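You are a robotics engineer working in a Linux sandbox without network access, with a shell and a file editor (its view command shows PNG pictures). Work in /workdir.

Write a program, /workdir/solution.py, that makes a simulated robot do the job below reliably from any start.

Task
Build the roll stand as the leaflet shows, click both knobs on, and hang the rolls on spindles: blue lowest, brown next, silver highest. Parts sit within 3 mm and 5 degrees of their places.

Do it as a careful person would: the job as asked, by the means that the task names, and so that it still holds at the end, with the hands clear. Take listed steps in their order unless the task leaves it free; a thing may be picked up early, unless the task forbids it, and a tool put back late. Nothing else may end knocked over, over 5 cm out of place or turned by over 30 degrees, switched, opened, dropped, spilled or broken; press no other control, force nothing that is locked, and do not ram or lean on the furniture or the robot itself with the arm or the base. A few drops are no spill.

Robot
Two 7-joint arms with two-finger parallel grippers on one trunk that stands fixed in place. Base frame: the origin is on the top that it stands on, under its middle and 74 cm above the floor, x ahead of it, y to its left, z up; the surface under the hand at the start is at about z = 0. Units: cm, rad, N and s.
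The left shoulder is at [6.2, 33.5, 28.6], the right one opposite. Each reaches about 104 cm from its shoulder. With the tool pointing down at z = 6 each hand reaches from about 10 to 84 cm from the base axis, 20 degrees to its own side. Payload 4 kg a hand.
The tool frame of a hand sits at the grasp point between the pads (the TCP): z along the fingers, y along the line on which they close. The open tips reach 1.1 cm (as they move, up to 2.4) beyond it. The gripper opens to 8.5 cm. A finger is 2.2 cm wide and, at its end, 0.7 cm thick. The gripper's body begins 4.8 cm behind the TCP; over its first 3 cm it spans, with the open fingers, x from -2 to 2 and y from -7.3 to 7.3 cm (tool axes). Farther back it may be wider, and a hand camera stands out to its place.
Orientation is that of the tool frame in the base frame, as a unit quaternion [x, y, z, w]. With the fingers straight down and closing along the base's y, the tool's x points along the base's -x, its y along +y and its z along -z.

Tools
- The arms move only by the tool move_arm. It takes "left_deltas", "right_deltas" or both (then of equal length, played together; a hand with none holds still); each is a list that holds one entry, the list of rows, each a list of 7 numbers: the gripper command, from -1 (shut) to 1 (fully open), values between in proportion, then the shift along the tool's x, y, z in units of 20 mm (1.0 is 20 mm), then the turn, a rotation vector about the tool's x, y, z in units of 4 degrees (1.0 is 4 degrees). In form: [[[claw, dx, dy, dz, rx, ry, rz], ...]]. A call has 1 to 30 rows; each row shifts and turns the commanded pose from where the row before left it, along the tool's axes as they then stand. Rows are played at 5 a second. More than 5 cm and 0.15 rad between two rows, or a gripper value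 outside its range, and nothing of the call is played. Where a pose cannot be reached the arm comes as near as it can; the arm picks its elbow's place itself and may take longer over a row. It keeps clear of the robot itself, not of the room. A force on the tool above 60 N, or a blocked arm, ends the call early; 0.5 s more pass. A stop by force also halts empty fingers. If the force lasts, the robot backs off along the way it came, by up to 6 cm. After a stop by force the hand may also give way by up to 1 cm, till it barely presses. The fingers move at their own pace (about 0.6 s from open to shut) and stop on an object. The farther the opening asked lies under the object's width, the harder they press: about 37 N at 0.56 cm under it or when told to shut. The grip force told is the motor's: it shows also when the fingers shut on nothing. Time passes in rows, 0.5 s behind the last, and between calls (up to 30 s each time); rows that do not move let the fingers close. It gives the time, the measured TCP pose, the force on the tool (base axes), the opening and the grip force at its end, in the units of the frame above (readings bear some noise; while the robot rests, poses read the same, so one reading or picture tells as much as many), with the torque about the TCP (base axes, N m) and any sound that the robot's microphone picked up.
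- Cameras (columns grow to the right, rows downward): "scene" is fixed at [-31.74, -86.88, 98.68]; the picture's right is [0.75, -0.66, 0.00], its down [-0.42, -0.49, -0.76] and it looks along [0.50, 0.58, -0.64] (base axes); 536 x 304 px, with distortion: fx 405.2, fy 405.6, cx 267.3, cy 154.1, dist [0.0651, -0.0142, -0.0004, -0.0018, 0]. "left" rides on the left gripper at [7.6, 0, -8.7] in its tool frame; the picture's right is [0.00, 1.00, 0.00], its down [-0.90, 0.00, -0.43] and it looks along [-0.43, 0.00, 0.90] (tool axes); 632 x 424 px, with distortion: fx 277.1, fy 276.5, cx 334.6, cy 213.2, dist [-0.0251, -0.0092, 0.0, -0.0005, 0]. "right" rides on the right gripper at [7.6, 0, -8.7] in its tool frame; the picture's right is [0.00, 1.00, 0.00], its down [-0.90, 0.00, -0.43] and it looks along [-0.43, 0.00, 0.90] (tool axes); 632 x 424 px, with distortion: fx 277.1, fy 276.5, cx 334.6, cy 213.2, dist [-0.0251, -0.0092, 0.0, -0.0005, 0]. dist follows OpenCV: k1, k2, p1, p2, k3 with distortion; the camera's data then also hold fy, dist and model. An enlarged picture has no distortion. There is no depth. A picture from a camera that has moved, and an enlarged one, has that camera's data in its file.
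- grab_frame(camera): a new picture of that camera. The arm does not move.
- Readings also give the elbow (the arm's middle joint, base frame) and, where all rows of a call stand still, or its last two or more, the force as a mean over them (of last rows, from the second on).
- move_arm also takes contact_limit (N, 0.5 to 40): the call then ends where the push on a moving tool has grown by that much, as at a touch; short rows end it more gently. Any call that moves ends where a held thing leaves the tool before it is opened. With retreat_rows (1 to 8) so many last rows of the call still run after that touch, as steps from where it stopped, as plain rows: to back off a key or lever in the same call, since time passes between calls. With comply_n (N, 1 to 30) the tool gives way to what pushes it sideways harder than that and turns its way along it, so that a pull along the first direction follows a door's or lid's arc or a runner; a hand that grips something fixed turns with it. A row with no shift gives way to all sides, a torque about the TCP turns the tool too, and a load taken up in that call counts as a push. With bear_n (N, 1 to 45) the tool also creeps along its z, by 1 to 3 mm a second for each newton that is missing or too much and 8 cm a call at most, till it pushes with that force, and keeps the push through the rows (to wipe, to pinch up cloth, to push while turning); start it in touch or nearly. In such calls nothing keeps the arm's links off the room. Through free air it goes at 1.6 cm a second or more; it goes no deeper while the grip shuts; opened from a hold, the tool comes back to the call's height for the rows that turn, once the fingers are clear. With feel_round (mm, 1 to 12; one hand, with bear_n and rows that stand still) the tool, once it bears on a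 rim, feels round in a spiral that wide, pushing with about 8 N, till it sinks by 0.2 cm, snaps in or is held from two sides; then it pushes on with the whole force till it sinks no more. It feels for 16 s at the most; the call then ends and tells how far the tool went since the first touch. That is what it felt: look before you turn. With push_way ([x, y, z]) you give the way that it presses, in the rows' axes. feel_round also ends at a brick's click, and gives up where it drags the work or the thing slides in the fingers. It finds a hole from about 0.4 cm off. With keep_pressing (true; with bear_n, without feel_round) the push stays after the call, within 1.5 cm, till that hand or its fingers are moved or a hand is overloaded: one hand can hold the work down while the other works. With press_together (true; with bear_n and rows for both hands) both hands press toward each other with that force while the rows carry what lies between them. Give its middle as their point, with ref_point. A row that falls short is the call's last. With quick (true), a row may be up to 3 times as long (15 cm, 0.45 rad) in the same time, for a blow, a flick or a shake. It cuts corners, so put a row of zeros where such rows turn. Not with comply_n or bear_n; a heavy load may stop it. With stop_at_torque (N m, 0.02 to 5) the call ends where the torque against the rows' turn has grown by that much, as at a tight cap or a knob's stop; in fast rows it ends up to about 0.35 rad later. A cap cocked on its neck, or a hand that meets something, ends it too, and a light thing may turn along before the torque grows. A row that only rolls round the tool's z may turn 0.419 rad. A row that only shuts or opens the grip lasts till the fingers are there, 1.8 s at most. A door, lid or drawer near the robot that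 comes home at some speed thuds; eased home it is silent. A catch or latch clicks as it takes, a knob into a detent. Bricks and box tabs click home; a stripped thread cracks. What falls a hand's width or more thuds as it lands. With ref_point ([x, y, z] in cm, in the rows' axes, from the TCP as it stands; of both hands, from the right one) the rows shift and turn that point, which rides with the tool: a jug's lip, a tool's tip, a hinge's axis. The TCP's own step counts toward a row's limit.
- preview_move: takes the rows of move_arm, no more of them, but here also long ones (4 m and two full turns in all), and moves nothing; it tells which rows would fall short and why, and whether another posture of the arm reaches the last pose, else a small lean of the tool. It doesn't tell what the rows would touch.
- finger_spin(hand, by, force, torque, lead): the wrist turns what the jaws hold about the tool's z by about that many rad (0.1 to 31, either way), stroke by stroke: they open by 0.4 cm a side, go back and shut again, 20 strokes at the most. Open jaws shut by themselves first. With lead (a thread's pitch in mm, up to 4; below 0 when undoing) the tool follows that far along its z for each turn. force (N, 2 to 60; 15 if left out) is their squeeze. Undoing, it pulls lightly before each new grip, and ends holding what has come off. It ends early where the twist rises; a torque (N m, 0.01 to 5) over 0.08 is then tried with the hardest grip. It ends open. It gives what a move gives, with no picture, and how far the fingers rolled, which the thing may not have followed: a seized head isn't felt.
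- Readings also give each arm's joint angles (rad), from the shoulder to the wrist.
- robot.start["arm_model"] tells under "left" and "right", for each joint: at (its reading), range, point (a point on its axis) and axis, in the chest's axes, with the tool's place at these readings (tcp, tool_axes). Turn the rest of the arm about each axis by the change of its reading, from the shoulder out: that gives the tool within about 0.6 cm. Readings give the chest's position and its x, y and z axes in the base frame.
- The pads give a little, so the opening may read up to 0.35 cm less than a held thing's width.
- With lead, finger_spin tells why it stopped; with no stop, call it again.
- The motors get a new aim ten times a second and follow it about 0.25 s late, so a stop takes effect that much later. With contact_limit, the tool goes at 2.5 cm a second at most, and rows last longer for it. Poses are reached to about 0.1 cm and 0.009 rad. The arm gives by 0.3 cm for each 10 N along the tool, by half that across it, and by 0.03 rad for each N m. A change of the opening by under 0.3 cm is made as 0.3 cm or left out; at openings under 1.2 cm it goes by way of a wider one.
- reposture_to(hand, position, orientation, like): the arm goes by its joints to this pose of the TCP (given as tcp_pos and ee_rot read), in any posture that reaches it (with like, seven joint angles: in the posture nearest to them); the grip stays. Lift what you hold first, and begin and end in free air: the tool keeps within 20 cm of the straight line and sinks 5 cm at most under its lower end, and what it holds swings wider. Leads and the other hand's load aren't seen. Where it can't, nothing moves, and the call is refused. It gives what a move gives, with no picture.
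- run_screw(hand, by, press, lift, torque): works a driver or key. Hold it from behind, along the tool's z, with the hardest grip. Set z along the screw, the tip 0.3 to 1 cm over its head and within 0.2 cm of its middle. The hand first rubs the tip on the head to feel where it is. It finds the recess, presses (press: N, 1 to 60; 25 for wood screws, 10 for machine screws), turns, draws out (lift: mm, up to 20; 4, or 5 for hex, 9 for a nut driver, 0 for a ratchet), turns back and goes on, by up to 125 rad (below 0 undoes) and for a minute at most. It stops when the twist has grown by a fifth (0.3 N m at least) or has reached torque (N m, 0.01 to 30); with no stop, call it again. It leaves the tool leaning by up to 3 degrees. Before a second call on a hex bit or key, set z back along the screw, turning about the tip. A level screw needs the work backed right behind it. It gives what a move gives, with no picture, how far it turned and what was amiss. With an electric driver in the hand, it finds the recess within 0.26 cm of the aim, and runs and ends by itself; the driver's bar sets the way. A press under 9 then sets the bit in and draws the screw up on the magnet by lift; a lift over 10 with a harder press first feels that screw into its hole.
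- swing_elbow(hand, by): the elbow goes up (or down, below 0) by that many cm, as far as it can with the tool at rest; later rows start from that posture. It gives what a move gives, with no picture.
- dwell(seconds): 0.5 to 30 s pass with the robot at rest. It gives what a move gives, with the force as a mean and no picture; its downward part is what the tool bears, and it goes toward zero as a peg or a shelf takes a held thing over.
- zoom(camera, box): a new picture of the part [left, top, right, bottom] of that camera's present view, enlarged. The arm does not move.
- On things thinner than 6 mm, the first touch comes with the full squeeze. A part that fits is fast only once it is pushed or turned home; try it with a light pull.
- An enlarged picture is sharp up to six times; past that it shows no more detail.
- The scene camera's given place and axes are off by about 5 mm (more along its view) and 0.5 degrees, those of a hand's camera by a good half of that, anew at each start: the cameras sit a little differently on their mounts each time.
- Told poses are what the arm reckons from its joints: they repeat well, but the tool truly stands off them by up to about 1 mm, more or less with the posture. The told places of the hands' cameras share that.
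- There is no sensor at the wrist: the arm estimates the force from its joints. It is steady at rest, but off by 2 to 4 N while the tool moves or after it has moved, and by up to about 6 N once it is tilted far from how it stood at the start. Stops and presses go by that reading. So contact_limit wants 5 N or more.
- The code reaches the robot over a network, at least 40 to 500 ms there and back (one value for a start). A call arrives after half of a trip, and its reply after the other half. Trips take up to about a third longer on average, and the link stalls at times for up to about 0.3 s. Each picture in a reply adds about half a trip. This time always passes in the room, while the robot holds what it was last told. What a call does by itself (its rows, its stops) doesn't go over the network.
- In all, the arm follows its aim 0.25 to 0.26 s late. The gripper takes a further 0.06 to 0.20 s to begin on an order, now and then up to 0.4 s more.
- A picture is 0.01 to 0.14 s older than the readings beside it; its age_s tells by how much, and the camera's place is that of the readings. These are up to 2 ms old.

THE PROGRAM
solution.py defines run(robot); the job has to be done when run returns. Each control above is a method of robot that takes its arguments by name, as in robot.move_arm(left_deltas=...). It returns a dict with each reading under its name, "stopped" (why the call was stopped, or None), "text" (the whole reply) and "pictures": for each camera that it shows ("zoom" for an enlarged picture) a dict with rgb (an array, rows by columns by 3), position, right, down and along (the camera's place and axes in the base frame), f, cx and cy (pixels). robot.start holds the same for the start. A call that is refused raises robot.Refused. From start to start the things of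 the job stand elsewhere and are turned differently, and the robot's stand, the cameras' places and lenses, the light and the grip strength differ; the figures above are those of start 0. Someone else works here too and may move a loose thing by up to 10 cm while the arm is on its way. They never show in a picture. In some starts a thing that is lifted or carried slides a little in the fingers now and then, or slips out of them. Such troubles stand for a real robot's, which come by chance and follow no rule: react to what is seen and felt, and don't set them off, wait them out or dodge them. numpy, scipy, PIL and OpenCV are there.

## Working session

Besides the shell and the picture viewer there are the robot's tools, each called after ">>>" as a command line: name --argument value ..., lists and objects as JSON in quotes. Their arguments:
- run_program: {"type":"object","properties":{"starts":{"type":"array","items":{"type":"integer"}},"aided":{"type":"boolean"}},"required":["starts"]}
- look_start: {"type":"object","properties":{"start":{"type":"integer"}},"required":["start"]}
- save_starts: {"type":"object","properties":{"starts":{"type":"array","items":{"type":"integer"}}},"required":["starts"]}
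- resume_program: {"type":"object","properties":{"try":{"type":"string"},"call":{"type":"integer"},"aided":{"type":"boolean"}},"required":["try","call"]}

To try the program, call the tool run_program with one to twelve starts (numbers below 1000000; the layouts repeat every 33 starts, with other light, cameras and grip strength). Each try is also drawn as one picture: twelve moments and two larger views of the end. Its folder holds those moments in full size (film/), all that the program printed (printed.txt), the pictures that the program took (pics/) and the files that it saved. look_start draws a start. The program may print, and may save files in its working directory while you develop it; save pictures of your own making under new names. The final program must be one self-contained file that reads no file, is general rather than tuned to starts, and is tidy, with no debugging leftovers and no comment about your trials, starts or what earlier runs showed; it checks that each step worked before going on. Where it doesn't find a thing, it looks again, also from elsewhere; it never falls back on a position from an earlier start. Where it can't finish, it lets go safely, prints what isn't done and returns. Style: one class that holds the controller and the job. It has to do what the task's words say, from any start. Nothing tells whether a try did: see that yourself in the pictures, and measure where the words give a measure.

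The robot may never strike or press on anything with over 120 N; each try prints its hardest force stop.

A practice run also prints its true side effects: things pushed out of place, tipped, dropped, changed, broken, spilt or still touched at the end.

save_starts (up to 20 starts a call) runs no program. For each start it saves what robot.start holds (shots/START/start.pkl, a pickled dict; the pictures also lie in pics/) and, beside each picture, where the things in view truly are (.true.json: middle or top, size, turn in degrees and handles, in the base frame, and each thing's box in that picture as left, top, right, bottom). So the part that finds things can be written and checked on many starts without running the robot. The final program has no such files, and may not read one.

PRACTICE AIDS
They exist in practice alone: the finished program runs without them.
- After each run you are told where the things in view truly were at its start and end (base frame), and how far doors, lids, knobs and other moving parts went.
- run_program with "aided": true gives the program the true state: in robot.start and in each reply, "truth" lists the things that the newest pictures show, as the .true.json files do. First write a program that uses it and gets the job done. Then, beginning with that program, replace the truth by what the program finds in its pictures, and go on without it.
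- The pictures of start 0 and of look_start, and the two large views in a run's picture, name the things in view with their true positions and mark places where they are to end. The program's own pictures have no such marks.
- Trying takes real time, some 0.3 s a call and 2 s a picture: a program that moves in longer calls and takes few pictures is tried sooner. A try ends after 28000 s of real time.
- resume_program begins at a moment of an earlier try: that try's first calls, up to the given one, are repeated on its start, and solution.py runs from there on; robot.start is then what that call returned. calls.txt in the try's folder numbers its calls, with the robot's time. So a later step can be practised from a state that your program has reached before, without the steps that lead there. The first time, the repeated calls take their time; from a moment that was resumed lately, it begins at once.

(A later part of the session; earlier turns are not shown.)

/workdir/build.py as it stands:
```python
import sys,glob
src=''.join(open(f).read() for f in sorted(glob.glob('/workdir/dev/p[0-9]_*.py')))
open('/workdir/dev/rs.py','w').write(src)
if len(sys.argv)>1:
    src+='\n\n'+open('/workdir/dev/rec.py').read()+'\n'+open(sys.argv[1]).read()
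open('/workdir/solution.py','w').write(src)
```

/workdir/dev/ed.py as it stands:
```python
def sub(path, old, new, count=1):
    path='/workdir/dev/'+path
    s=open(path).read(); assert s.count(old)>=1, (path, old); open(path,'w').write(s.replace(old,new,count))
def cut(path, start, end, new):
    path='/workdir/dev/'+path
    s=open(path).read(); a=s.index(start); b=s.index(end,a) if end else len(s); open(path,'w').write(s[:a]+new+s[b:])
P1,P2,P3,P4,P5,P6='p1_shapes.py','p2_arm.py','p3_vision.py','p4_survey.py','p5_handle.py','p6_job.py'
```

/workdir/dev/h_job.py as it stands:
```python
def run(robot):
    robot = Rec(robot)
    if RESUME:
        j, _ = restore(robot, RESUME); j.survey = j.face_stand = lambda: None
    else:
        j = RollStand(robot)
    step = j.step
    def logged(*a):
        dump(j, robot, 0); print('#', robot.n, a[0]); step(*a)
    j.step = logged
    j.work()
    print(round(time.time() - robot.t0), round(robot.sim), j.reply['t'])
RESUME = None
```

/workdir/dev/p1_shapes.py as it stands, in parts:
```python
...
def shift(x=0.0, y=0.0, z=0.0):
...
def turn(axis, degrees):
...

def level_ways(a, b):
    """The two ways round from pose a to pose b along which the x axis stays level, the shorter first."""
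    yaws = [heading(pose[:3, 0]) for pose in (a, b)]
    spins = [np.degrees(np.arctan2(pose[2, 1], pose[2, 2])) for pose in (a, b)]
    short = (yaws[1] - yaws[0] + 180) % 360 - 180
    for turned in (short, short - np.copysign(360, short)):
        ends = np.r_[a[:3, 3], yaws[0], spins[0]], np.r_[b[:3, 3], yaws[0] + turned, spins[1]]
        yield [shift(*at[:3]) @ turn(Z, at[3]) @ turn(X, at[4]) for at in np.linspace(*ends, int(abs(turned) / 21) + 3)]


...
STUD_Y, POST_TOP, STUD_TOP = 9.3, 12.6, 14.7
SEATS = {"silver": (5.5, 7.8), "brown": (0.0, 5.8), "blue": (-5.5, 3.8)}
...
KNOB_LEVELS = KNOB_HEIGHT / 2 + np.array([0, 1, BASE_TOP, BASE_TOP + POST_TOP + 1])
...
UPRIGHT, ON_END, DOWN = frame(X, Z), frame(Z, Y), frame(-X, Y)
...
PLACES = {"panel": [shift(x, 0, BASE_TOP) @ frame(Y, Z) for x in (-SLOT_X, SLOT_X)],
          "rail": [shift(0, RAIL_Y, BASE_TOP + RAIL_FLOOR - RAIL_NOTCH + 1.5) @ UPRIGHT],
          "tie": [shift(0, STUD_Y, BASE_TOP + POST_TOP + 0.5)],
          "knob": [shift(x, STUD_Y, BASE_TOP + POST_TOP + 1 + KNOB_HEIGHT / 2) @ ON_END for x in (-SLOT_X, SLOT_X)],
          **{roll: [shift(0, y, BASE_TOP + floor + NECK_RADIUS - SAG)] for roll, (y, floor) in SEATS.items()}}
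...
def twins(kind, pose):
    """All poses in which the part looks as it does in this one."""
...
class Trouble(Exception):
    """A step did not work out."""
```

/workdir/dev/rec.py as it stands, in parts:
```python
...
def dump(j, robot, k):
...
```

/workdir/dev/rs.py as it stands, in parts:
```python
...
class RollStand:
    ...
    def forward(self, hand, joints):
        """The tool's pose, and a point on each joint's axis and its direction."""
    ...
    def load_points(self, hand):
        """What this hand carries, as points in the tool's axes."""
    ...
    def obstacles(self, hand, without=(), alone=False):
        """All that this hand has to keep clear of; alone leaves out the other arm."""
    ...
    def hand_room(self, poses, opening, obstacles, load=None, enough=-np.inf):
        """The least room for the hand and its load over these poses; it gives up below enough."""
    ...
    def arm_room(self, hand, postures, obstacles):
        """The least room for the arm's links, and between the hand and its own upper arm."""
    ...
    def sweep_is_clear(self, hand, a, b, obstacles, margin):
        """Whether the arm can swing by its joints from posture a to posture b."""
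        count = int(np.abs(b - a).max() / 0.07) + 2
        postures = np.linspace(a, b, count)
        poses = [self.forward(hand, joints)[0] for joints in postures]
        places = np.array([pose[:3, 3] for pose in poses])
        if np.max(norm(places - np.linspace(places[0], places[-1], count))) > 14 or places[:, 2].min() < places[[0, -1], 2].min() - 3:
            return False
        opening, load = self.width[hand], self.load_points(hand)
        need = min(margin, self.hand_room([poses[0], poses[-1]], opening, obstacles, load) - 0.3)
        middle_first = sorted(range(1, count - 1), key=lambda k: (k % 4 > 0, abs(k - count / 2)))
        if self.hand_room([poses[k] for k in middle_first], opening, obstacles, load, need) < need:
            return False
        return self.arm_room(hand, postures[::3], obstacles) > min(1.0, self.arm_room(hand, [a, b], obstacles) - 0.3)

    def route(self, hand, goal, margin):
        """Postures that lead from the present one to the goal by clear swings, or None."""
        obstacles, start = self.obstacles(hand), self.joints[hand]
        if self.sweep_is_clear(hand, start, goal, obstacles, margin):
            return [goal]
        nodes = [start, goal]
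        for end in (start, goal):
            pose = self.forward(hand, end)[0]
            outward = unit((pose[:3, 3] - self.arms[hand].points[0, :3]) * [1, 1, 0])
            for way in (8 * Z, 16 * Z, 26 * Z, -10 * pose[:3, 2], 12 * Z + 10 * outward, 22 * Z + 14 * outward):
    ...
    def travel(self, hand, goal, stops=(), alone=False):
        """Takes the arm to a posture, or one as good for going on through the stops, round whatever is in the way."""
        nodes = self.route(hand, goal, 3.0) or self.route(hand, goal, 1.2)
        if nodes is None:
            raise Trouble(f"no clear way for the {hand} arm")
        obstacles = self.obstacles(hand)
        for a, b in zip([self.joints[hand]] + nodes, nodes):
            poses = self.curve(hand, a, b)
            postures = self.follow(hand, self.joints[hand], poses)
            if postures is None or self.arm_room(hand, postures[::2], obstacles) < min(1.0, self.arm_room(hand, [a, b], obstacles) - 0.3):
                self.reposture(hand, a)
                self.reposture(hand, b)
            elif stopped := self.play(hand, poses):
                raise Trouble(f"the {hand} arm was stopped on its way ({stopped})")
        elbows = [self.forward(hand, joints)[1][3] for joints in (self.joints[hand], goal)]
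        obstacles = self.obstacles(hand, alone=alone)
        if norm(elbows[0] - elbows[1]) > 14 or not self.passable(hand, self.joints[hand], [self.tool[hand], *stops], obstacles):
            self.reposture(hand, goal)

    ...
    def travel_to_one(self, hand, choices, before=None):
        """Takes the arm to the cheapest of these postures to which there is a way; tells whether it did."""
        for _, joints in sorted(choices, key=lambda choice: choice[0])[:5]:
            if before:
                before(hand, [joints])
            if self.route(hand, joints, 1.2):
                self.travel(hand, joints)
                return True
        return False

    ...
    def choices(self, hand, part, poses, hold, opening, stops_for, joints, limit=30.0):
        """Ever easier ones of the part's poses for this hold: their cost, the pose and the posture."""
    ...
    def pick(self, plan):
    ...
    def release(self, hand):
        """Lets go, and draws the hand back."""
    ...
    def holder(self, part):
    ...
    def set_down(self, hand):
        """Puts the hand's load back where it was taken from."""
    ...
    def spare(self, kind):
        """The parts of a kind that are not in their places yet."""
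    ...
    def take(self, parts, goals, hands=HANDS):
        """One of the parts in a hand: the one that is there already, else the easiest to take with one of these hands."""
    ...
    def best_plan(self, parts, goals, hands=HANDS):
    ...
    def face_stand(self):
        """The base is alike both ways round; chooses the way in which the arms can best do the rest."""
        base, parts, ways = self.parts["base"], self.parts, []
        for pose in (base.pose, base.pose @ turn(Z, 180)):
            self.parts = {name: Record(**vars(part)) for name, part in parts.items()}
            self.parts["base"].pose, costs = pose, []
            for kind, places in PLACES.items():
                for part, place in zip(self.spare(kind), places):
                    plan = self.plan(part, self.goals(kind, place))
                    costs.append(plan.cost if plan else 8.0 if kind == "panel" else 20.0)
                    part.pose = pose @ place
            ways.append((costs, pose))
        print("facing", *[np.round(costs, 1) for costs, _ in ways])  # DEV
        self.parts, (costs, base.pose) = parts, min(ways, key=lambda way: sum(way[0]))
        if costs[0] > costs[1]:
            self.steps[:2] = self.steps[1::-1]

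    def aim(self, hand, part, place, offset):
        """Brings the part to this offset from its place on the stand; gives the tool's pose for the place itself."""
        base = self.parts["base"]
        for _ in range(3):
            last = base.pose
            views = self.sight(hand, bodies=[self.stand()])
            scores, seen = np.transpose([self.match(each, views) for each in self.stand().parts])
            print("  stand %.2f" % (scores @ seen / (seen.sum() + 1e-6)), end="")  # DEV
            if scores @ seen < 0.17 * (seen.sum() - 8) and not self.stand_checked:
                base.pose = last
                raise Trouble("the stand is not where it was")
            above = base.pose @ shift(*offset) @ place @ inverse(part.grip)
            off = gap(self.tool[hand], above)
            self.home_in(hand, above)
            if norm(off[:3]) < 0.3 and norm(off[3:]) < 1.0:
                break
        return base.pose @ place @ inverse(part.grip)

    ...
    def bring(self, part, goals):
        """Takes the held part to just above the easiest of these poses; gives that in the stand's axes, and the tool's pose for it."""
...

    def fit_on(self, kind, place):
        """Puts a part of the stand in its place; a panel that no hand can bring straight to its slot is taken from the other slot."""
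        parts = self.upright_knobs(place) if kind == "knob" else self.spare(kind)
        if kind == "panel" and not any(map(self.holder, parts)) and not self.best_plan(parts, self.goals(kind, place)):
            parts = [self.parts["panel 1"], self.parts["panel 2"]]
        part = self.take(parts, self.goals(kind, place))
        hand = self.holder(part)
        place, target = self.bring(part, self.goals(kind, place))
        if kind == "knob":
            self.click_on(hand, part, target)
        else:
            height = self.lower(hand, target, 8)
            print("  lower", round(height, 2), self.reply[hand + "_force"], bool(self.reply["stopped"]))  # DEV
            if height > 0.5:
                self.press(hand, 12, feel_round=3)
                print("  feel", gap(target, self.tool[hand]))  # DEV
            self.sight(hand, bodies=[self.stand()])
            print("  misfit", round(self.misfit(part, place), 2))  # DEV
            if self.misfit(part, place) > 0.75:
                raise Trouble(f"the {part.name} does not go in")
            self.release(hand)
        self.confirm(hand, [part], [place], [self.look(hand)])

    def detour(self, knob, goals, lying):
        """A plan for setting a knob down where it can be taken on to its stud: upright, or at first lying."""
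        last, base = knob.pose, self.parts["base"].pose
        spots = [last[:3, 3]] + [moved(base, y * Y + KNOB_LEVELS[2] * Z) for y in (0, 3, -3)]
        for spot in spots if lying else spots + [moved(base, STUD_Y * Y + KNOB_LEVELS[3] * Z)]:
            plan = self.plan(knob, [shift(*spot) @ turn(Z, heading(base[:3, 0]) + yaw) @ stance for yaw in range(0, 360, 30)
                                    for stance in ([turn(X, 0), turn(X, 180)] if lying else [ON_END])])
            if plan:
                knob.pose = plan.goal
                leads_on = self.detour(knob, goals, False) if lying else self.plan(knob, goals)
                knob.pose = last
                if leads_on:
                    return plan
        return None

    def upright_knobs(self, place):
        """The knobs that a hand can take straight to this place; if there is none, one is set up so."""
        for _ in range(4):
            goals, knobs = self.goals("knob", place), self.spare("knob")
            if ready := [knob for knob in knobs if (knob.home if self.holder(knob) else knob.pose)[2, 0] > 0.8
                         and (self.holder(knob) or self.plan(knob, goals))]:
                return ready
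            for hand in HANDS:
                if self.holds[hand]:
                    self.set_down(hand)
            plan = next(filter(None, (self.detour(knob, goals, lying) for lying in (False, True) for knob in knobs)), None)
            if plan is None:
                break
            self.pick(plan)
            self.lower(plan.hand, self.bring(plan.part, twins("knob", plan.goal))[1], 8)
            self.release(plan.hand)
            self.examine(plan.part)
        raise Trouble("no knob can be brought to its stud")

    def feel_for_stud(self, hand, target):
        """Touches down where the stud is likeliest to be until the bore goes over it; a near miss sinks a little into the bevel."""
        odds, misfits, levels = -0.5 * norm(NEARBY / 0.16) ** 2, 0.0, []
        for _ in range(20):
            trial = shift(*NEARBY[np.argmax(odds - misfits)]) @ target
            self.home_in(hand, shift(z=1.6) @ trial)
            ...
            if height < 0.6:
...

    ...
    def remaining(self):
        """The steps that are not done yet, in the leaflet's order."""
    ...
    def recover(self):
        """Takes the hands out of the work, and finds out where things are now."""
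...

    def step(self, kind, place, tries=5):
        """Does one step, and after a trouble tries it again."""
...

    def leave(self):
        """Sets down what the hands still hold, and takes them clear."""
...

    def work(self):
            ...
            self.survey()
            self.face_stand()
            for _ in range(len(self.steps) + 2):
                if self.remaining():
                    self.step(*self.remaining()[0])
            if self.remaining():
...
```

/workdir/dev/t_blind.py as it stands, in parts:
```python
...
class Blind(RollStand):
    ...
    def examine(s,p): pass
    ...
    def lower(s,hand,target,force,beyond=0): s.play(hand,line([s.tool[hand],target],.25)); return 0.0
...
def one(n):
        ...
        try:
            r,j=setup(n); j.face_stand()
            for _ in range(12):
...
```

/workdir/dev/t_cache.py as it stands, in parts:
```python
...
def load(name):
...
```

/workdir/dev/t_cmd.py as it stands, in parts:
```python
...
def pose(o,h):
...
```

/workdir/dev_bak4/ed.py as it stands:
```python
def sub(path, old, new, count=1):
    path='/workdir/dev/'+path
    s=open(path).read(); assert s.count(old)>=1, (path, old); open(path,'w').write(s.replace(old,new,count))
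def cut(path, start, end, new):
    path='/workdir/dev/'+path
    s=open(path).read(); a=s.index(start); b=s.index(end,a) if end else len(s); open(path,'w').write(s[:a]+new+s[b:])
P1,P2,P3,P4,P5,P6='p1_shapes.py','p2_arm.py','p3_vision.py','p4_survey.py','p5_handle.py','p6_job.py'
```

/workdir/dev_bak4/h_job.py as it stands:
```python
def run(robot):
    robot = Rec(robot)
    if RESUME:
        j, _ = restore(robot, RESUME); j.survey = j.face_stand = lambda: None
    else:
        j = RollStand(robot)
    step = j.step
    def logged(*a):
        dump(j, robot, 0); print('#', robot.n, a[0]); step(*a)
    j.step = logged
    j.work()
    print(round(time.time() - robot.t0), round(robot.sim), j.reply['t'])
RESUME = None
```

```bash
cd /workdir/dev; grep -n -A12 "^knob" /tmp/blind_26.txt | cut -c1-160 | head -50; head -1 /tmp/blind_26.txt; tail -14 /tmp/blind_14.txt | cut -c1-330
```

```text
47:knob left 3.44 156
48- pick knob 2 left [0. 0. 0. 0. 0. 0.] 1.0 100
49-  hand [0. 0. 0. 0. 0.] 1.00
50-  hand [0. 0. 0. 0. 0.] 1.00 [0. 0. 0. 0. 0.] 1.00
51-  stand 1.00  hand [0. 0. 0. 0. 0.] 1.00 [0. 0. 0. 0. 0.] 1.00
52-  stand 1.00  ([-0.001 -0.   ] 0.00)  push 0.0 [0, 0, 0] snapsnapsnap
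53-  confirm knob 2 1.0 0.0 [0. 0. 0. 0. 0. 0.]
54:knob left 11.49 189
55- pick knob 1 left [0. 0. 0. 0. 0. 0.] 1.0 100
56-  hand [0. 0. 0. 0. 0.] 1.00
57-  hand [0. 0. 0. 0. 0.] 1.00 [0. 0. 0. 0. 0.] 1.00
58-  stand 1.00  hand [0. 0. 0. 0. 0.] 1.00 [0. 0. 0. 0. 0.] 1.00
59-  stand 1.00knob left 1.1 214
60- pick knob 1 left [0. 0. 0. 0. 0. 0.] 1.0 100
61-  hand [0. 0. 0. 0. 0.] 1.00
62-  hand [0. 0. 0. 0. 0.] 1.00 [0. 0. 0. 0. 0.] 1.00
63-  stand 1.00  hand [0. 0. 0. 0. 0.] 1.00 [0. 0. 0. 0. 0.] 1.00
64-  stand 1.00  ([-0.001 -0.   ] 0.00)  push 0.0 [0, 0, 0] snapsnapsnap
65-  confirm knob 1 1.0 0.0 [ 0.  0.  0. -0.  0.  0.]
66-silver left 4.26 237
facing [ 1.6  8.   0.8  0.9 11.6  3.2  4.2  1.9  3.3] [ 8.   1.5  0.7  1.  11.1  3.3  4.5  1.9  3.3]
            ~~~~~~~~~~~~~~~~~~^^^^^^^
  File "/workdir/dev/rs.py", line 1690, in upright_knobs
    self.lower(plan.hand, self.bring(plan.part, twins("knob", plan.goal))[1], 8)
                          ~~~~~~~~~~^^^^^^^^^^^^^^^^^^^^^^^^^^^^^^^^^^^^^
  File "/workdir/dev/rs.py", line 1635, in bring
    self.go(hand, delivery(goal @ inverse(part.grip)))
    ~~~~~~~^^^^^^^^^^^^^^^^^^^^^^^^^^^^^^^^^^^^^^^^^^^
  File "/workdir/dev/rs.py", line 976, in go
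    self.travel(hand, posture, stops[1:])
    ~~~~~~~~~~~^^^^^^^^^^^^^^^^^^^^^^^^^^
  File "/workdir/dev/rs.py", line 916, in travel
    raise Trouble(f"no clear way for the {hand} arm")
rs.Trouble: no clear way for the left arm
 {'left': (array([ 18.336, -18.286,  10.176]), array([ 1.386,  0.736, -0.164,  1.53 ,  0.465,  0.944, -0.312])), 'right': (array([ 34., -44.,  30.]), array([ 1.534, -0.659,  1.201,  1.907,  0.609,  1.519,  2.582]))}
```

```bash
cd /workdir/dev; cat > t_route.py <<'EOF'
from t_blind import *
n=int(sys.argv[1])
tr=Blind.travel
def spy(s,hand,goal,*a,**k):
    try: tr(s,hand,goal,*a,**k)
    except Trouble:
        pickle.dump(({a:b for a,b in vars(s).items() if a!='robot'},hand,goal),open(f'/tmp/route_{n}','wb')); raise
Blind.travel=spy
import os
if not os.path.exists(f'/tmp/route_{n}'): print(one(n))
d,hand,goal=pickle.load(open(f'/tmp/route_{n}','rb')); j=Blind.__new__(Blind); vars(j).update(d)
for alone in (True,False):
  ob=j.obstacles(hand,alone=alone)
  for q in (j.joints[hand],goal):
    P=j.forward(hand,q)[0]; print(alone,q,P[:3,3],P[:3,2],'hand %.2f arm %.2f'%(j.hand_room([P],j.width[hand],ob,j.load_points(hand)),j.arm_room(hand,[q],ob)))
t=time.time(); print(j.route(hand,goal,1.2),time.time()-t)
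EOF
(OMP_NUM_THREADS=1 python3 t_route.py 14 > /tmp/r14.txt 2>&1 &  OMP_NUM_THREADS=1 python3 t_route.py 30 > /tmp/r30.txt 2>&1; wait); cat /tmp/r14.txt /tmp/r30.txt
```

```text
14 TROUBLE no clear way for the left arm t=160 rep=4 cpu=51 | paL1.5 paL0.7 raL0.5 tiR0.6 knR1.1 knL11.6 | []
True [ 1.386  0.736 -0.164  1.53   0.465  0.944 -0.312] [ 18.336 -18.286  10.176] [ 0.257  0.023 -0.966] hand 1.99 arm 3.68
True [-0.291  0.954  0.022  2.175  1.979 -1.592 -0.005] [35.857 12.636 21.497] [-0.105 -0.995 -0.   ] hand 4.24 arm 12.12
False [ 1.386  0.736 -0.164  1.53   0.465  0.944 -0.312] [ 18.336 -18.286  10.176] [ 0.257  0.023 -0.966] hand 1.99 arm 3.68
False [-0.291  0.954  0.022  2.175  1.979 -1.592 -0.005] [35.857 12.636 21.497] [-0.105 -0.995 -0.   ] hand 4.24 arm 12.12
None 0.20315933227539062
30 TROUBLE no clear way for the left arm t=171 rep=0 cpu=49 | paL1.6 paL1.1 raR0.4 tiR0.7 knR0.8 knL3.4 siL6.5 | []
True [ 0.62  -0.035 -0.718  2.101  0.248  0.944  1.984] [18.572  5.331 25.556] [ 0.246 -0.08  -0.966] hand 6.88 arm 16.11
True [-1.97   0.475  0.039  2.369 -0.259  0.857  2.029] [ 5.875 47.063  9.83 ] [ 0.375 -0.385 -0.844] hand 4.71 arm 2.23
False [ 0.62  -0.035 -0.718  2.101  0.248  0.944  1.984] [18.572  5.331 25.556] [ 0.246 -0.08  -0.966] hand 6.88 arm 16.11
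False [-1.97   0.475  0.039  2.369 -0.259  0.857  2.029] [ 5.875 47.063  9.83 ] [ 0.375 -0.385 -0.844] hand 4.71 arm 2.23
None 0.514437198638916
```

```bash
cd /workdir/dev; cat > /tmp/e3.py <<'EOF'
import sys; sys.path.insert(0,'/workdir/dev')
from ed import *
sub(P2,'''    def route(self, hand, goal, margin):
        """Postures that lead from the present one to the goal by clear swings, or None."""''','''    def route(self, hand, goal, margin, strays=0):
        """Postures that lead from the present one to the goal by clear swings, or None; strays are random ones to try too."""''')
sub(P2,'''        opening, load = self.width[hand], self.load_points(hand)
        nodes[2:] = [q for q in nodes[2:] if self.hand_room([self.forward(hand, q)[0]], opening, obstacles, load) > margin]
''','''        scatter = np.random.default_rng(0).normal(size=(strays, 7)) * [0.4, 0.25, 0.2, 0.35, 0.3, 0.4, 0.3]
        scatter = np.clip(np.linspace(start, goal, strays) + scatter, self.arms[hand].low, self.arms[hand].high)
        nodes += [q for q in scatter if 20 < self.forward(hand, q)[0][2, 3] < 60 and self.arm_room(hand, [q], obstacles) > 2]
        opening, load = self.width[hand], self.load_points(hand)
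        nodes[2:] = [q for q in nodes[2:] if self.hand_room([self.forward(hand, q)[0]], opening, obstacles, load) > margin]
''')
sub(P2,'''self.route(hand, goal, 3.0) or self.route(hand, goal, 1.2)
''','''self.route(hand, goal, 3.0) or self.route(hand, goal, 1.2) or self.route(hand, goal, 1.2, 200)
''')
sub(P2,'''        for _, joints in sorted(choices, key=lambda choice: choice[0])[:5]:
            if before:
                before(hand, [joints])
            if self.route(hand, joints, 1.2):
''','''        choices = [joints for _, joints in sorted(choices, key=lambda choice: choice[0])]
        for joints, strays in [(joints, 0) for joints in choices[:5]] + [(joints, 200) for joints in choices[:1]]:
            if before:
                before(hand, [joints])
            if self.route(hand, joints, 1.2, strays):
''')
cut(P6,'    def detour(','    def feel_for_stud','''    def detour(self, knob, goals, lying):
        """A plan for setting a knob down on the stand where it can be taken on to its stud: upright, or at first lying."""
        last, base = knob.pose, self.parts["base"].pose
        spots = [(x, y, KNOB_LEVELS[2]) for x, y in ((0, 0), (0, 4), (0, -4), (4, 0), (-4, 0))]
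        if not lying and not self.spare("tie"):
            spots.append((0, STUD_Y, KNOB_LEVELS[3]))
        for spot in spots:
            plan = self.plan(knob, [base @ shift(*spot) @ turn(Z, yaw) @ stance for yaw in range(0, 360, 30)
                                    for stance in ([turn(X, 0), turn(X, 180)] if lying else [ON_END])])
            if plan:
                knob.pose = plan.goal
                leads_on = self.detour(knob, goals, False) if lying else self.plan(knob, goals)
                knob.pose = last
                if leads_on:
                    return plan
        return None

    def relay(self, knob, goals):
        """Brings a knob one step nearer to standing upright where a hand can take it to one of the goals."""
        plan = self.detour(knob, goals, False) or self.detour(knob, goals, True)
        if plan is None:
            raise Trouble(f"the {knob.name} cannot be stood up within reach of its stud")
        self.pick(plan)
        self.lower(plan.hand, self.bring(knob, twins("knob", plan.goal))[1], 8)
        self.release(plan.hand)
        self.examine(knob)

    def stand_up_knobs(self):
        """Turns the loose knobs upright."""
        goals = [goal for place in PLACES["knob"] for goal in self.goals("knob", place)]
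        for knob in self.spare("knob"):
            if self.holder(knob) and not upright(knob.home):
                self.set_down(self.holder(knob))
            for _ in range(4):
                if not self.holder(knob) and not upright(knob.pose):
                    self.relay(knob, goals)

''')
cut(P6,'    def fit_on(','        hand = self.holder(part)\n        place, target','''    def supply(self, kind, goals):
        """The parts to choose from.  If none can go straight there, a knob is moved first, and a panel comes from the other slot."""
        parts = self.spare(kind)
        if kind == "knob":
            self.stand_up_knobs()
        if kind not in ("knob", "panel") or any(map(self.holder, parts)) or self.best_plan(parts, goals):
            return parts
        if kind == "panel":
            return [self.parts["panel 1"], self.parts["panel 2"]]
        self.relay(parts[0], goals)
        return parts

    def fit_on(self, kind, place):
        """Puts a part of the stand in its place."""
        part = self.take(self.supply(kind, self.goals(kind, place)), self.goals(kind, place))
''')
sub(P1,'''def level_ways(''','''def upright(pose):
    """Whether the x axis, which is a knob's way from bore to top, points up."""
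    return pose[2, 0] > 0.8


def level_ways(''')
sub(P6,'''                    plan = self.plan(part, self.goals(kind, place))
                    costs.append(plan.cost if plan else 8.0 if kind == "panel" else 20.0)''','''                    plan = self.plan(part, self.goals(kind, place))
                    costs.append(plan.cost if plan else 8.0 if kind in ("panel", "knob") else 20.0)''')
cut(P6,'    def step(self','    def leave','''    def persist(self, step, *arguments, tries=5):
        """Does one step, and after a trouble tries it again; tells whether it worked."""
        self.stand_checked = False
        for attempt in range(tries):
            try:
                if attempt:
                    self.recover()
                step(*arguments)
                return True
            except Trouble as trouble:
                print(f"Trouble: {trouble}.")
        return False

''')
cut(P6,'            self.face_stand()\n','            if self.remaining():\n                raise','''            self.persist(self.stand_up_knobs)
            self.face_stand()
            for _ in range(len(self.steps) + 2):
                for kind, place in self.remaining()[:1]:
                    if not self.persist(self.hang if kind in SEATS else self.fit_on, kind, place):
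                        raise Trouble(f"the {kind} could not be put in its place")
''')
sub('h_job.py','''    step = j.step
    def logged(*a):
        dump(j, robot, 0); print('#', robot.n, a[0]); step(*a)
    j.step = logged''','''    step = j.persist
    def logged(*a):
        dump(j, robot, 0); print('#', robot.n, *a[1:2]); return step(*a)
    j.persist = logged''')
sub('rec.py','"step"','"persist"')
sub('t_blind.py','j.face_stand()','j.stand_up_knobs(); j.face_stand()')
sub(P6,'''print("  stand %.2f" % (scores @ seen / (seen.sum() + 1e-6)), end="")''','''print("  stand %.2f" % (scores @ seen / (seen.sum() + 1e-6)))''')
EOF
python3 /tmp/e3.py; cd ..; python3 build.py dev/h_job.py; cd dev; sed -i 's/j.route(hand,goal,1.2)/j.route(hand,goal,1.2,200)/' t_route.py; python3 t_route.py 14 | tail -3; python3 t_route.py 30 | tail -3;  OMP_NUM_THREADS=1 timeout 500 python3 t_blind.py 17 28 14 26
```

```text
False [ 1.386  0.736 -0.164  1.53   0.465  0.944 -0.312] [ 18.336 -18.286  10.176] [ 0.257  0.023 -0.966] hand 1.99 arm 3.68
False [-0.291  0.954  0.022  2.175  1.979 -1.592 -0.005] [35.857 12.636 21.497] [-0.105 -0.995 -0.   ] hand 4.24 arm 12.12
[array([ 0.263,  0.882, -0.27 ,  1.893,  1.158, -1.109, -0.158]), array([-0.177,  0.82 , -0.343,  2.178,  1.65 , -1.441,  0.172]), array([-0.291,  0.954,  0.022,  2.175,  1.979, -1.592, -0.005])] 0.8053407669067383
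False [ 0.62  -0.035 -0.718  2.101  0.248  0.944  1.984] [18.572  5.331 25.556] [ 0.246 -0.08  -0.966] hand 6.88 arm 16.11
False [-1.97   0.475  0.039  2.369 -0.259  0.857  2.029] [ 5.875 47.063  9.83 ] [ 0.375 -0.385 -0.844] hand 4.71 arm 2.23
[array([-0.099, -0.349, -0.564,  2.466,  0.163,  0.508,  2.249]), array([-1.97 ,  0.475,  0.039,  2.369, -0.259,  0.857,  2.029])] 1.3425233364105225
17 OK t=425 rep=1 cpu=96 | knL11.1 knL11.0 paL1.9 paL1.4 raL0.7 tiL0.4 knL0.8 knL3.2 siL3.5 spR1.6 brL1.6 spR1.6 blL3.0 spR1.7 | ['54.0 0.3', '35.0 0.3', '20.0 2.5']
28 OK t=432 rep=5 cpu=104 | knL7.8 knL11.3 paL1.7 paL1.3 raL0.6 tiL0.5 knL0.8 knL1.0 siL3.3 spR1.6 brL1.6 spR1.6 blL3.1 spR1.7 | ['54.0 0.3', '35.0 0.3', '20.0 2.5']
14 OK t=447 rep=5 cpu=97 | knL7.3 knL10.7 paL1.7 paL1.0 raL1.3 tiR0.9 knL0.9 knR0.8 siL3.0 spR1.8 brL1.6 spR1.7 blL3.0 spR1.8 | ['70.0 0.3', '35.0 0.3', '20.0 2.5']
26 OK t=446 rep=3 cpu=93 | knR10.9 paL1.5 paR1.7 paL0.7 raL0.5 tiR0.8 knL0.9 knL2.9 siL3.9 spR1.6 brL2.0 spR1.6 blL3.1 spR1.7 | ['54.0 0.3', '45.0 0.3', '20.0 2.5']
```

```bash
cd /workdir; python3 build.py dev/h_job.py; cp -r dev /tmp/devcopy; cd /tmp/devcopy; sed -i 's#/workdir/dev#/tmp/devcopy#' util.py; (OMP_NUM_THREADS=1 nohup nice python3 t_blind.py 4 30 7 8 9 10 11 13 15 16 18 19 20 21 22 23 24 25 27 29 31 32 > /tmp/blind_all.txt 2>&1 &)
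```

```text
(no output)
```

>>> run_program --starts '[113,116]'

```text
start 113: the program ran to its end; ended at 792 s after 408 calls; force stops 0; side effects: none; picture: runs/022_start113/film.png
truly, at the start (base frame, cm): roll stand base middle [36.6, 19.7, 1.0], turned -6.0 degrees; stepped end panel middle [41.4, 53.2, 8.9], turned -99.0 degrees; stepped end panel middle [46.0, 52.4, 8.9], turned -99.0 degrees; roll spindle middle [28.7, -12.0, 2.6], turned -90.0 degrees; small freezer bag roll middle [29.0, 55.1, 3.8], turned -99.0 degrees; roll spindle middle [33.5, -12.0, 2.6], turned -90.0 degrees; small parchment roll middle [36.3, 54.0, 3.9], turned -99.0 degrees; roll spindle middle [38.3, -12.0, 2.6], turned -90.0 degrees; small foil roll middle [12.4, 54.3, 2.3], turned -63.0 degrees; notched rail middle [48.8, -12.0, 2.5], turned -90.0 degrees; tie bar middle [43.6, -12.0, 2.3], turned -90.0 degrees; stud knob middle [18.9, -18.0, 1.0], turned -85.0 degrees; stud knob middle [23.4, -11.3, 2.1], turned -111.0 degrees; grey draining board middle [36.0, -12.0, 1.2], turned -90.0 degrees; roll stand leaflet middle [62.5, 21.5, 13.3], turned -90.0 degrees; grey draining board middle [33.0, 54.5, 1.8], turned -99.0 degrees
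truly, at the end (base frame, cm): roll stand base middle [36.6, 19.7, 1.0], turned -6.0 degrees; stepped end panel middle [47.9, 18.6, 8.9], turned -96.0 degrees; stepped end panel middle [25.4, 20.9, 8.9], turned -95.0 degrees; roll spindle middle [37.1, 25.3, 6.3], turned 174.0 degrees; small freezer bag roll middle [37.2, 25.1, 5.7], turned 174.0 degrees; roll spindle middle [36.8, 19.7, 8.3], turned -6.0 degrees; small parchment roll middle [36.7, 19.6, 7.7], turned -5.0 degrees; roll spindle middle [36.1, 14.2, 10.3], turned -6.0 degrees; small foil roll middle [36.0, 14.1, 9.7], turned -6.0 degrees; notched rail middle [37.5, 28.9, 4.7], turned 174.0 degrees; tie bar middle [35.8, 10.5, 15.1], turned -6.0 degrees; stud knob middle [47.0, 9.3, 16.6], turned -58.0 degrees; stud knob middle [24.6, 11.5, 16.6], turned -115.0 degrees; roll stand leaflet middle [62.5, 21.5, 13.3], turned -90.0 degrees; grey draining board middle [36.0, -12.0, 1.2], turned -90.0 degrees; grey draining board middle [33.0, 54.5, 1.8], turned -99.0 degrees
nd 0.40
  hand [-0.06  0.    0.03  0.17 -0.07] 0.27 [-0.    0.03 -0.07 -0.26 -0.03] 0.37
  lower -0.04 [2.8, 0.6, -4.0] False 0.1
  confirm silver 0.32 0.17 [ 0.06  0.12 -0.02  0.03 -0.46 -0.01]
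  confirm spindle 1 0.23 0.14 [0.02 0.11 0.05 0.03 0.04 0.06]
# 293 brown
brown left 1.65 568.2
 pick brown left [ 0.13 -0.06 -0.01 -0.    0.17 -0.05] 0.72 50
  (0.33 4.16 11.5)  hand [-0.03  0.12  0.09 -0.02  0.07] 0.74
spindle right 1.7 589.1
 pick spindle 2 right [ 0.09 -0.04  0.02  0.    0.15  0.08] 0.51 32
  hand [ 0.02  0.   -0.09  0.23 -0.17] 0.37
  hand [-0.07  0.12  0.04  0.13 -0.08] 0.46 [ 0.03  0.01 -0.12  0.02 -0.16] 0.28
  hand [ 0.    0.   -0.    0.04 -0.03] 0.45 [-0.03  0.    0.02  0.02  0.02] 0.28
  begun 0.54 0.54 None
  hand [-0.04 -0.01  0.02  0.06  0.14] 0.52 [ 0.04 -0.01 -0.06 -0.47 -0.12] 0.14
  thread [-0.05 -0.25 -0.03  0.    0.59 -0.17] [-1.0, 0.5, -0.8]
  hang 35.0 0.3 644.8
  hand [ 0.07 -0.01 -0.04 -0.2   0.04] 0.41 [ 0.05  0.09 -0.03 -0.24  0.07] 0.36
  stand 0.39
  hand [ 0.08 -0.   -0.03 -0.25  0.04] 0.43 [ 0.   -0.1  -0.03 -0.21  0.09] 0.17
  stand 0.30
  hand [-0.02 -0.   -0.04 -0.69  0.04] 0.46 [ 0.    0.05  0.07 -0.07  0.13] 0.42
  lower 0.05 [1.5, 0.7, -1.1] False 0.26
  confirm brown 0.51 0.21 [-0.05  0.05 -0.09  0.21  0.47  0.26]
  confirm spindle 2 0.35 0.2 [-0.12  0.08  0.07  0.21  0.21 -0.06]
# 346 blue
blue left 3.05 671.0
 pick blue left [ 0.04 -0.15  0.13  0.   -0.14 -0.25] 0.71 50
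  (0.33 4.03 18.0)  hand [-0.02  0.1  -0.1  -0.62  0.19] 0.49
spindle right 1.91 695.2
 pick spindle 3 right [ 0.12 -0.08  0.1  -0.    0.1  -0.01] 0.4 31
  hand [ 0.06  0.01 -0.01  0.79 -0.07] 0.31
  hand [ 0.02  0.12 -0.01  1.41 -0.07] 0.48 [ 0.    0.01  0.08  0.47 -0.11] 0.23
  hand [ 0.    0.01  0.01  0.01 -0.03] 0.48 [-0.03 -0.    0.03 -0.2   0.  ] 0.23
  begun 0.38 0.41 None
  hand [-0.02 -0.01 -0.12 -1.07  0.11] 0.47 [-0.05  0.02  0.03  0.15 -0.08] 0.10
  thread [-0.23 -0.06 -0.16  0.   -2.37  0.04] [0.1, -4.0, -0.3]
  hang 20.0 2.5 760.6
  hand [-0.03 -0.   -0.07 -0.47  0.11] 0.54 [-0.04  0.14  0.04 -0.14 -0.01] 0.30
  stand 0.33
  hand [-0.04 -0.01 -0.14 -1.12  0.15] 0.55 [-0.06 -0.01  0.06  0.05 -0.07] 0.38
  stand 0.26
  hand [-0.04 -0.02 -0.19 -0.88  0.09] 0.59 [ 0.02  0.04  0.12 -0.13  0.05] 0.21
  lower -0.01 [0.5, 0.4, -1.0] False 0.17
  confirm blue 0.56 0.28 [ 0.02 -0.06  0.16 -0.34 -0.64 -0.01]
  confirm spindle 3 0.31 0.15 [-0.08  0.06  0.11 -0.34 -0.04 -0.05]
The stand is built and the three rolls hang on it.
1965 1831 791.5

start 116: the program ran to its end; ended at 876 s after 506 calls; force stops 0; side effects: none; picture: runs/022_start116/film.png
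truly, at the start (base frame, cm): roll stand base middle [35.7, 21.9, 1.0], turned -89.0 degrees; stepped end panel middle [44.5, 55.0, 8.9], turned -90.0 degrees; stepped end panel middle [49.2, 55.0, 8.9], turned -90.0 degrees; roll spindle middle [28.6, -11.7, 2.6], turned -89.0 degrees; small freezer bag roll middle [32.0, 55.0, 3.8], turned -90.0 degrees; roll spindle middle [33.4, -11.6, 2.6], turned -89.0 degrees; small parchment roll middle [39.3, 55.0, 3.9], turned -90.0 degrees; roll spindle middle [38.1, -11.5, 2.6], turned -89.0 degrees; small foil roll middle [14.5, 49.8, 1.7], turned 115.0 degrees; notched rail middle [48.7, -11.3, 2.5], turned -89.0 degrees; tie bar middle [43.5, -11.4, 2.3], turned -89.0 degrees; stud knob middle [10.5, 1.9, 1.1], turned 46.0 degrees; stud knob middle [16.6, 1.0, 1.1], turned 71.0 degrees; grey draining board middle [35.9, -11.6, 1.2], turned -89.0 degrees; grey draining board middle [36.0, 55.0, 1.8], turned -90.0 degrees; roll stand leaflet middle [62.5, 21.5, 13.3], turned -90.0 degrees
truly, at the end (base frame, cm): roll stand base middle [35.8, 22.0, 1.0], turned -89.0 degrees; stepped end panel middle [35.7, 33.3, 8.9], turned -179.0 degrees; stepped end panel middle [35.9, 10.7, 8.9], turned -179.0 degrees; roll spindle middle [30.3, 21.9, 10.3], turned 91.0 degrees; small freezer bag roll middle [41.1, 22.0, 5.7], turned -89.0 degrees; roll spindle middle [35.7, 22.1, 8.3], turned -89.0 degrees; small parchment roll middle [35.8, 22.0, 7.7], turned -89.0 degrees; roll spindle middle [41.3, 21.9, 6.3], turned -89.0 degrees; small foil roll middle [30.3, 21.8, 9.7], turned -89.0 degrees; notched rail middle [45.1, 22.1, 4.7], turned -89.0 degrees; tie bar middle [26.5, 21.9, 15.1], turned -89.0 degrees; stud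 knob middle [26.3, 33.1, 16.6], turned 47.0 degrees; stud knob middle [26.5, 10.5, 16.6], turned -162.0 degrees; roll stand leaflet middle [62.5, 21.5, 13.3], turned -90.0 degrees; grey draining board middle [35.9, -11.6, 1.2], turned -89.0 degrees; grey draining board middle [36.0, 55.0, 1.8], turned -90.0 degrees
hand [-0.04 -0.03  0.08 -0.6   0.13] 0.35 [ 0.08  0.01 -0.06 -0.22  0.14] 0.40
  lower 0.06 [0.4, -0.4, -1.7] False 0.16
  confirm silver 0.4 0.18 [-0.08  0.02 -0.08  0.17  0.45 -0.05]
  confirm spindle 2 0.21 0.16 [-0.06  0.12  0.03  0.17  0.14  0.1 ]
# 390 brown
brown left 1.55 683.4
 pick brown left [ 0.06 -0.03  0.07 -0.    0.25 -0.02] 0.73 50
  (0.33 4.14 8.3)  hand [-0.05  0.02  0.09  0.21  0.04] 0.70
spindle right 1.96 701.7
 pick spindle 3 right [ 0.08 -0.01  0.05 -0.    0.06  0.08] 0.36 33
  hand [ 0.09  0.03 -0.07  0.25 -0.13] 0.26
  hand [-0.08  0.04  0.03 -0.49 -0.13] 0.58 [ 0.08  0.03 -0.02 -3.76  0.1 ] 0.24
  hand [ 0.01  0.    0.01  0.07 -0.01] 0.58 [-0.04 -0.    0.05  0.11  0.05] 0.24
  begun 0.58 0.57 None
  hand [ 0.01  0.01  0.04  0.44 -0.07] 0.58 [-0.14 -0.02  0.09 -1.48 -0.01] 0.09
  thread [-0.11 -0.14 -0.38  0.    1.85 -0.19] [-1.9, -0.9, 2.3]
  hang 35.0 0.3 755.4
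  hand [-0.06 -0.02  0.01 -0.21  0.18] 0.58 [ 0.01 -0.    0.01 -0.05  0.11] 0.31
  stand 0.36
  hand [-0.07 -0.03 -0.01 -0.05  0.18] 0.59 [-0.02 -0.12  0.08 -0.02 -0.16] 0.21
  stand 0.28
  hand [-0.07 -0.02 -0.03 -0.03  0.23] 0.54 [ 0.03  0.07  0.05 -0.08  0.16] 0.28
  lower -0.01 [0.9, -1.7, -0.9] False 0.13
  confirm brown 0.6 0.14 [-0.01  0.   -0.1   0.41  0.2  -0.28]
  confirm spindle 3 0.39 0.21 [ 0.13  0.14 -0.01  0.41  0.27  0.04]
# 447 blue
blue left 2.97 777.2
 pick blue left [ 0.01 -0.02  0.06  0.    0.06 -0.11] 0.69 50
  (0.33 4.03 16.9)  hand [-0.05  0.04 -0.12 -1.07  0.16] 0.47
spindle right 1.97 799.9
 pick spindle 1 right [ 0.08 -0.07  0.04 -0.   -0.   -0.03] 0.34 33
  hand [ 0.12  0.03 -0.11  0.   -0.16] 0.25
  hand [-0.03  0.04 -0.09 -0.09  0.09] 0.46 [ 0.05  0.05 -0.02  0.03 -0.15] 0.24
  hand [ 0.   -0.    0.01  0.01  0.03] 0.46 [-0.05 -0.01  0.06  0.11  0.06] 0.23
  begun 0.49 0.49 None
  hand [-0.01  0.02 -0.02  0.21 -0.2 ] 0.49 [ 0.04  0.01 -0.07  1.2  -0.01] 0.11
  thread [-0.29 -0.07  0.31 -0.01 -2.76 -0.39] [-0.1, -7.3, -1.5]
  hang 27.0 2.5 854.0
  hand [-0.01 -0.03 -0.02 -0.65  0.11] 0.54 [-0.   -0.01  0.08  0.03 -0.01] 0.28
  stand 0.32
  hand [-0.02 -0.03 -0.08 -0.95  0.07] 0.56 [ 0.    0.05  0.05  0.03 -0.12] 0.45
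  stand 0.37
  hand [-0.03 -0.02 -0.15 -0.67  0.16] 0.60 [ 0.05 -0.02  0.04 -0.11  0.04] 0.27
  lower -0.0 [0.3, -1.7, -0.5] False 0.09
  confirm blue 0.68 0.22 [-0.05  0.2   0.03  0.15 -0.23  0.02]
  confirm spindle 1 0.38 0.18 [-0.07  0.13 -0.    0.14  0.14 -0.13]
The stand is built and the three rolls hang on it.
2277 2110 876.3
```

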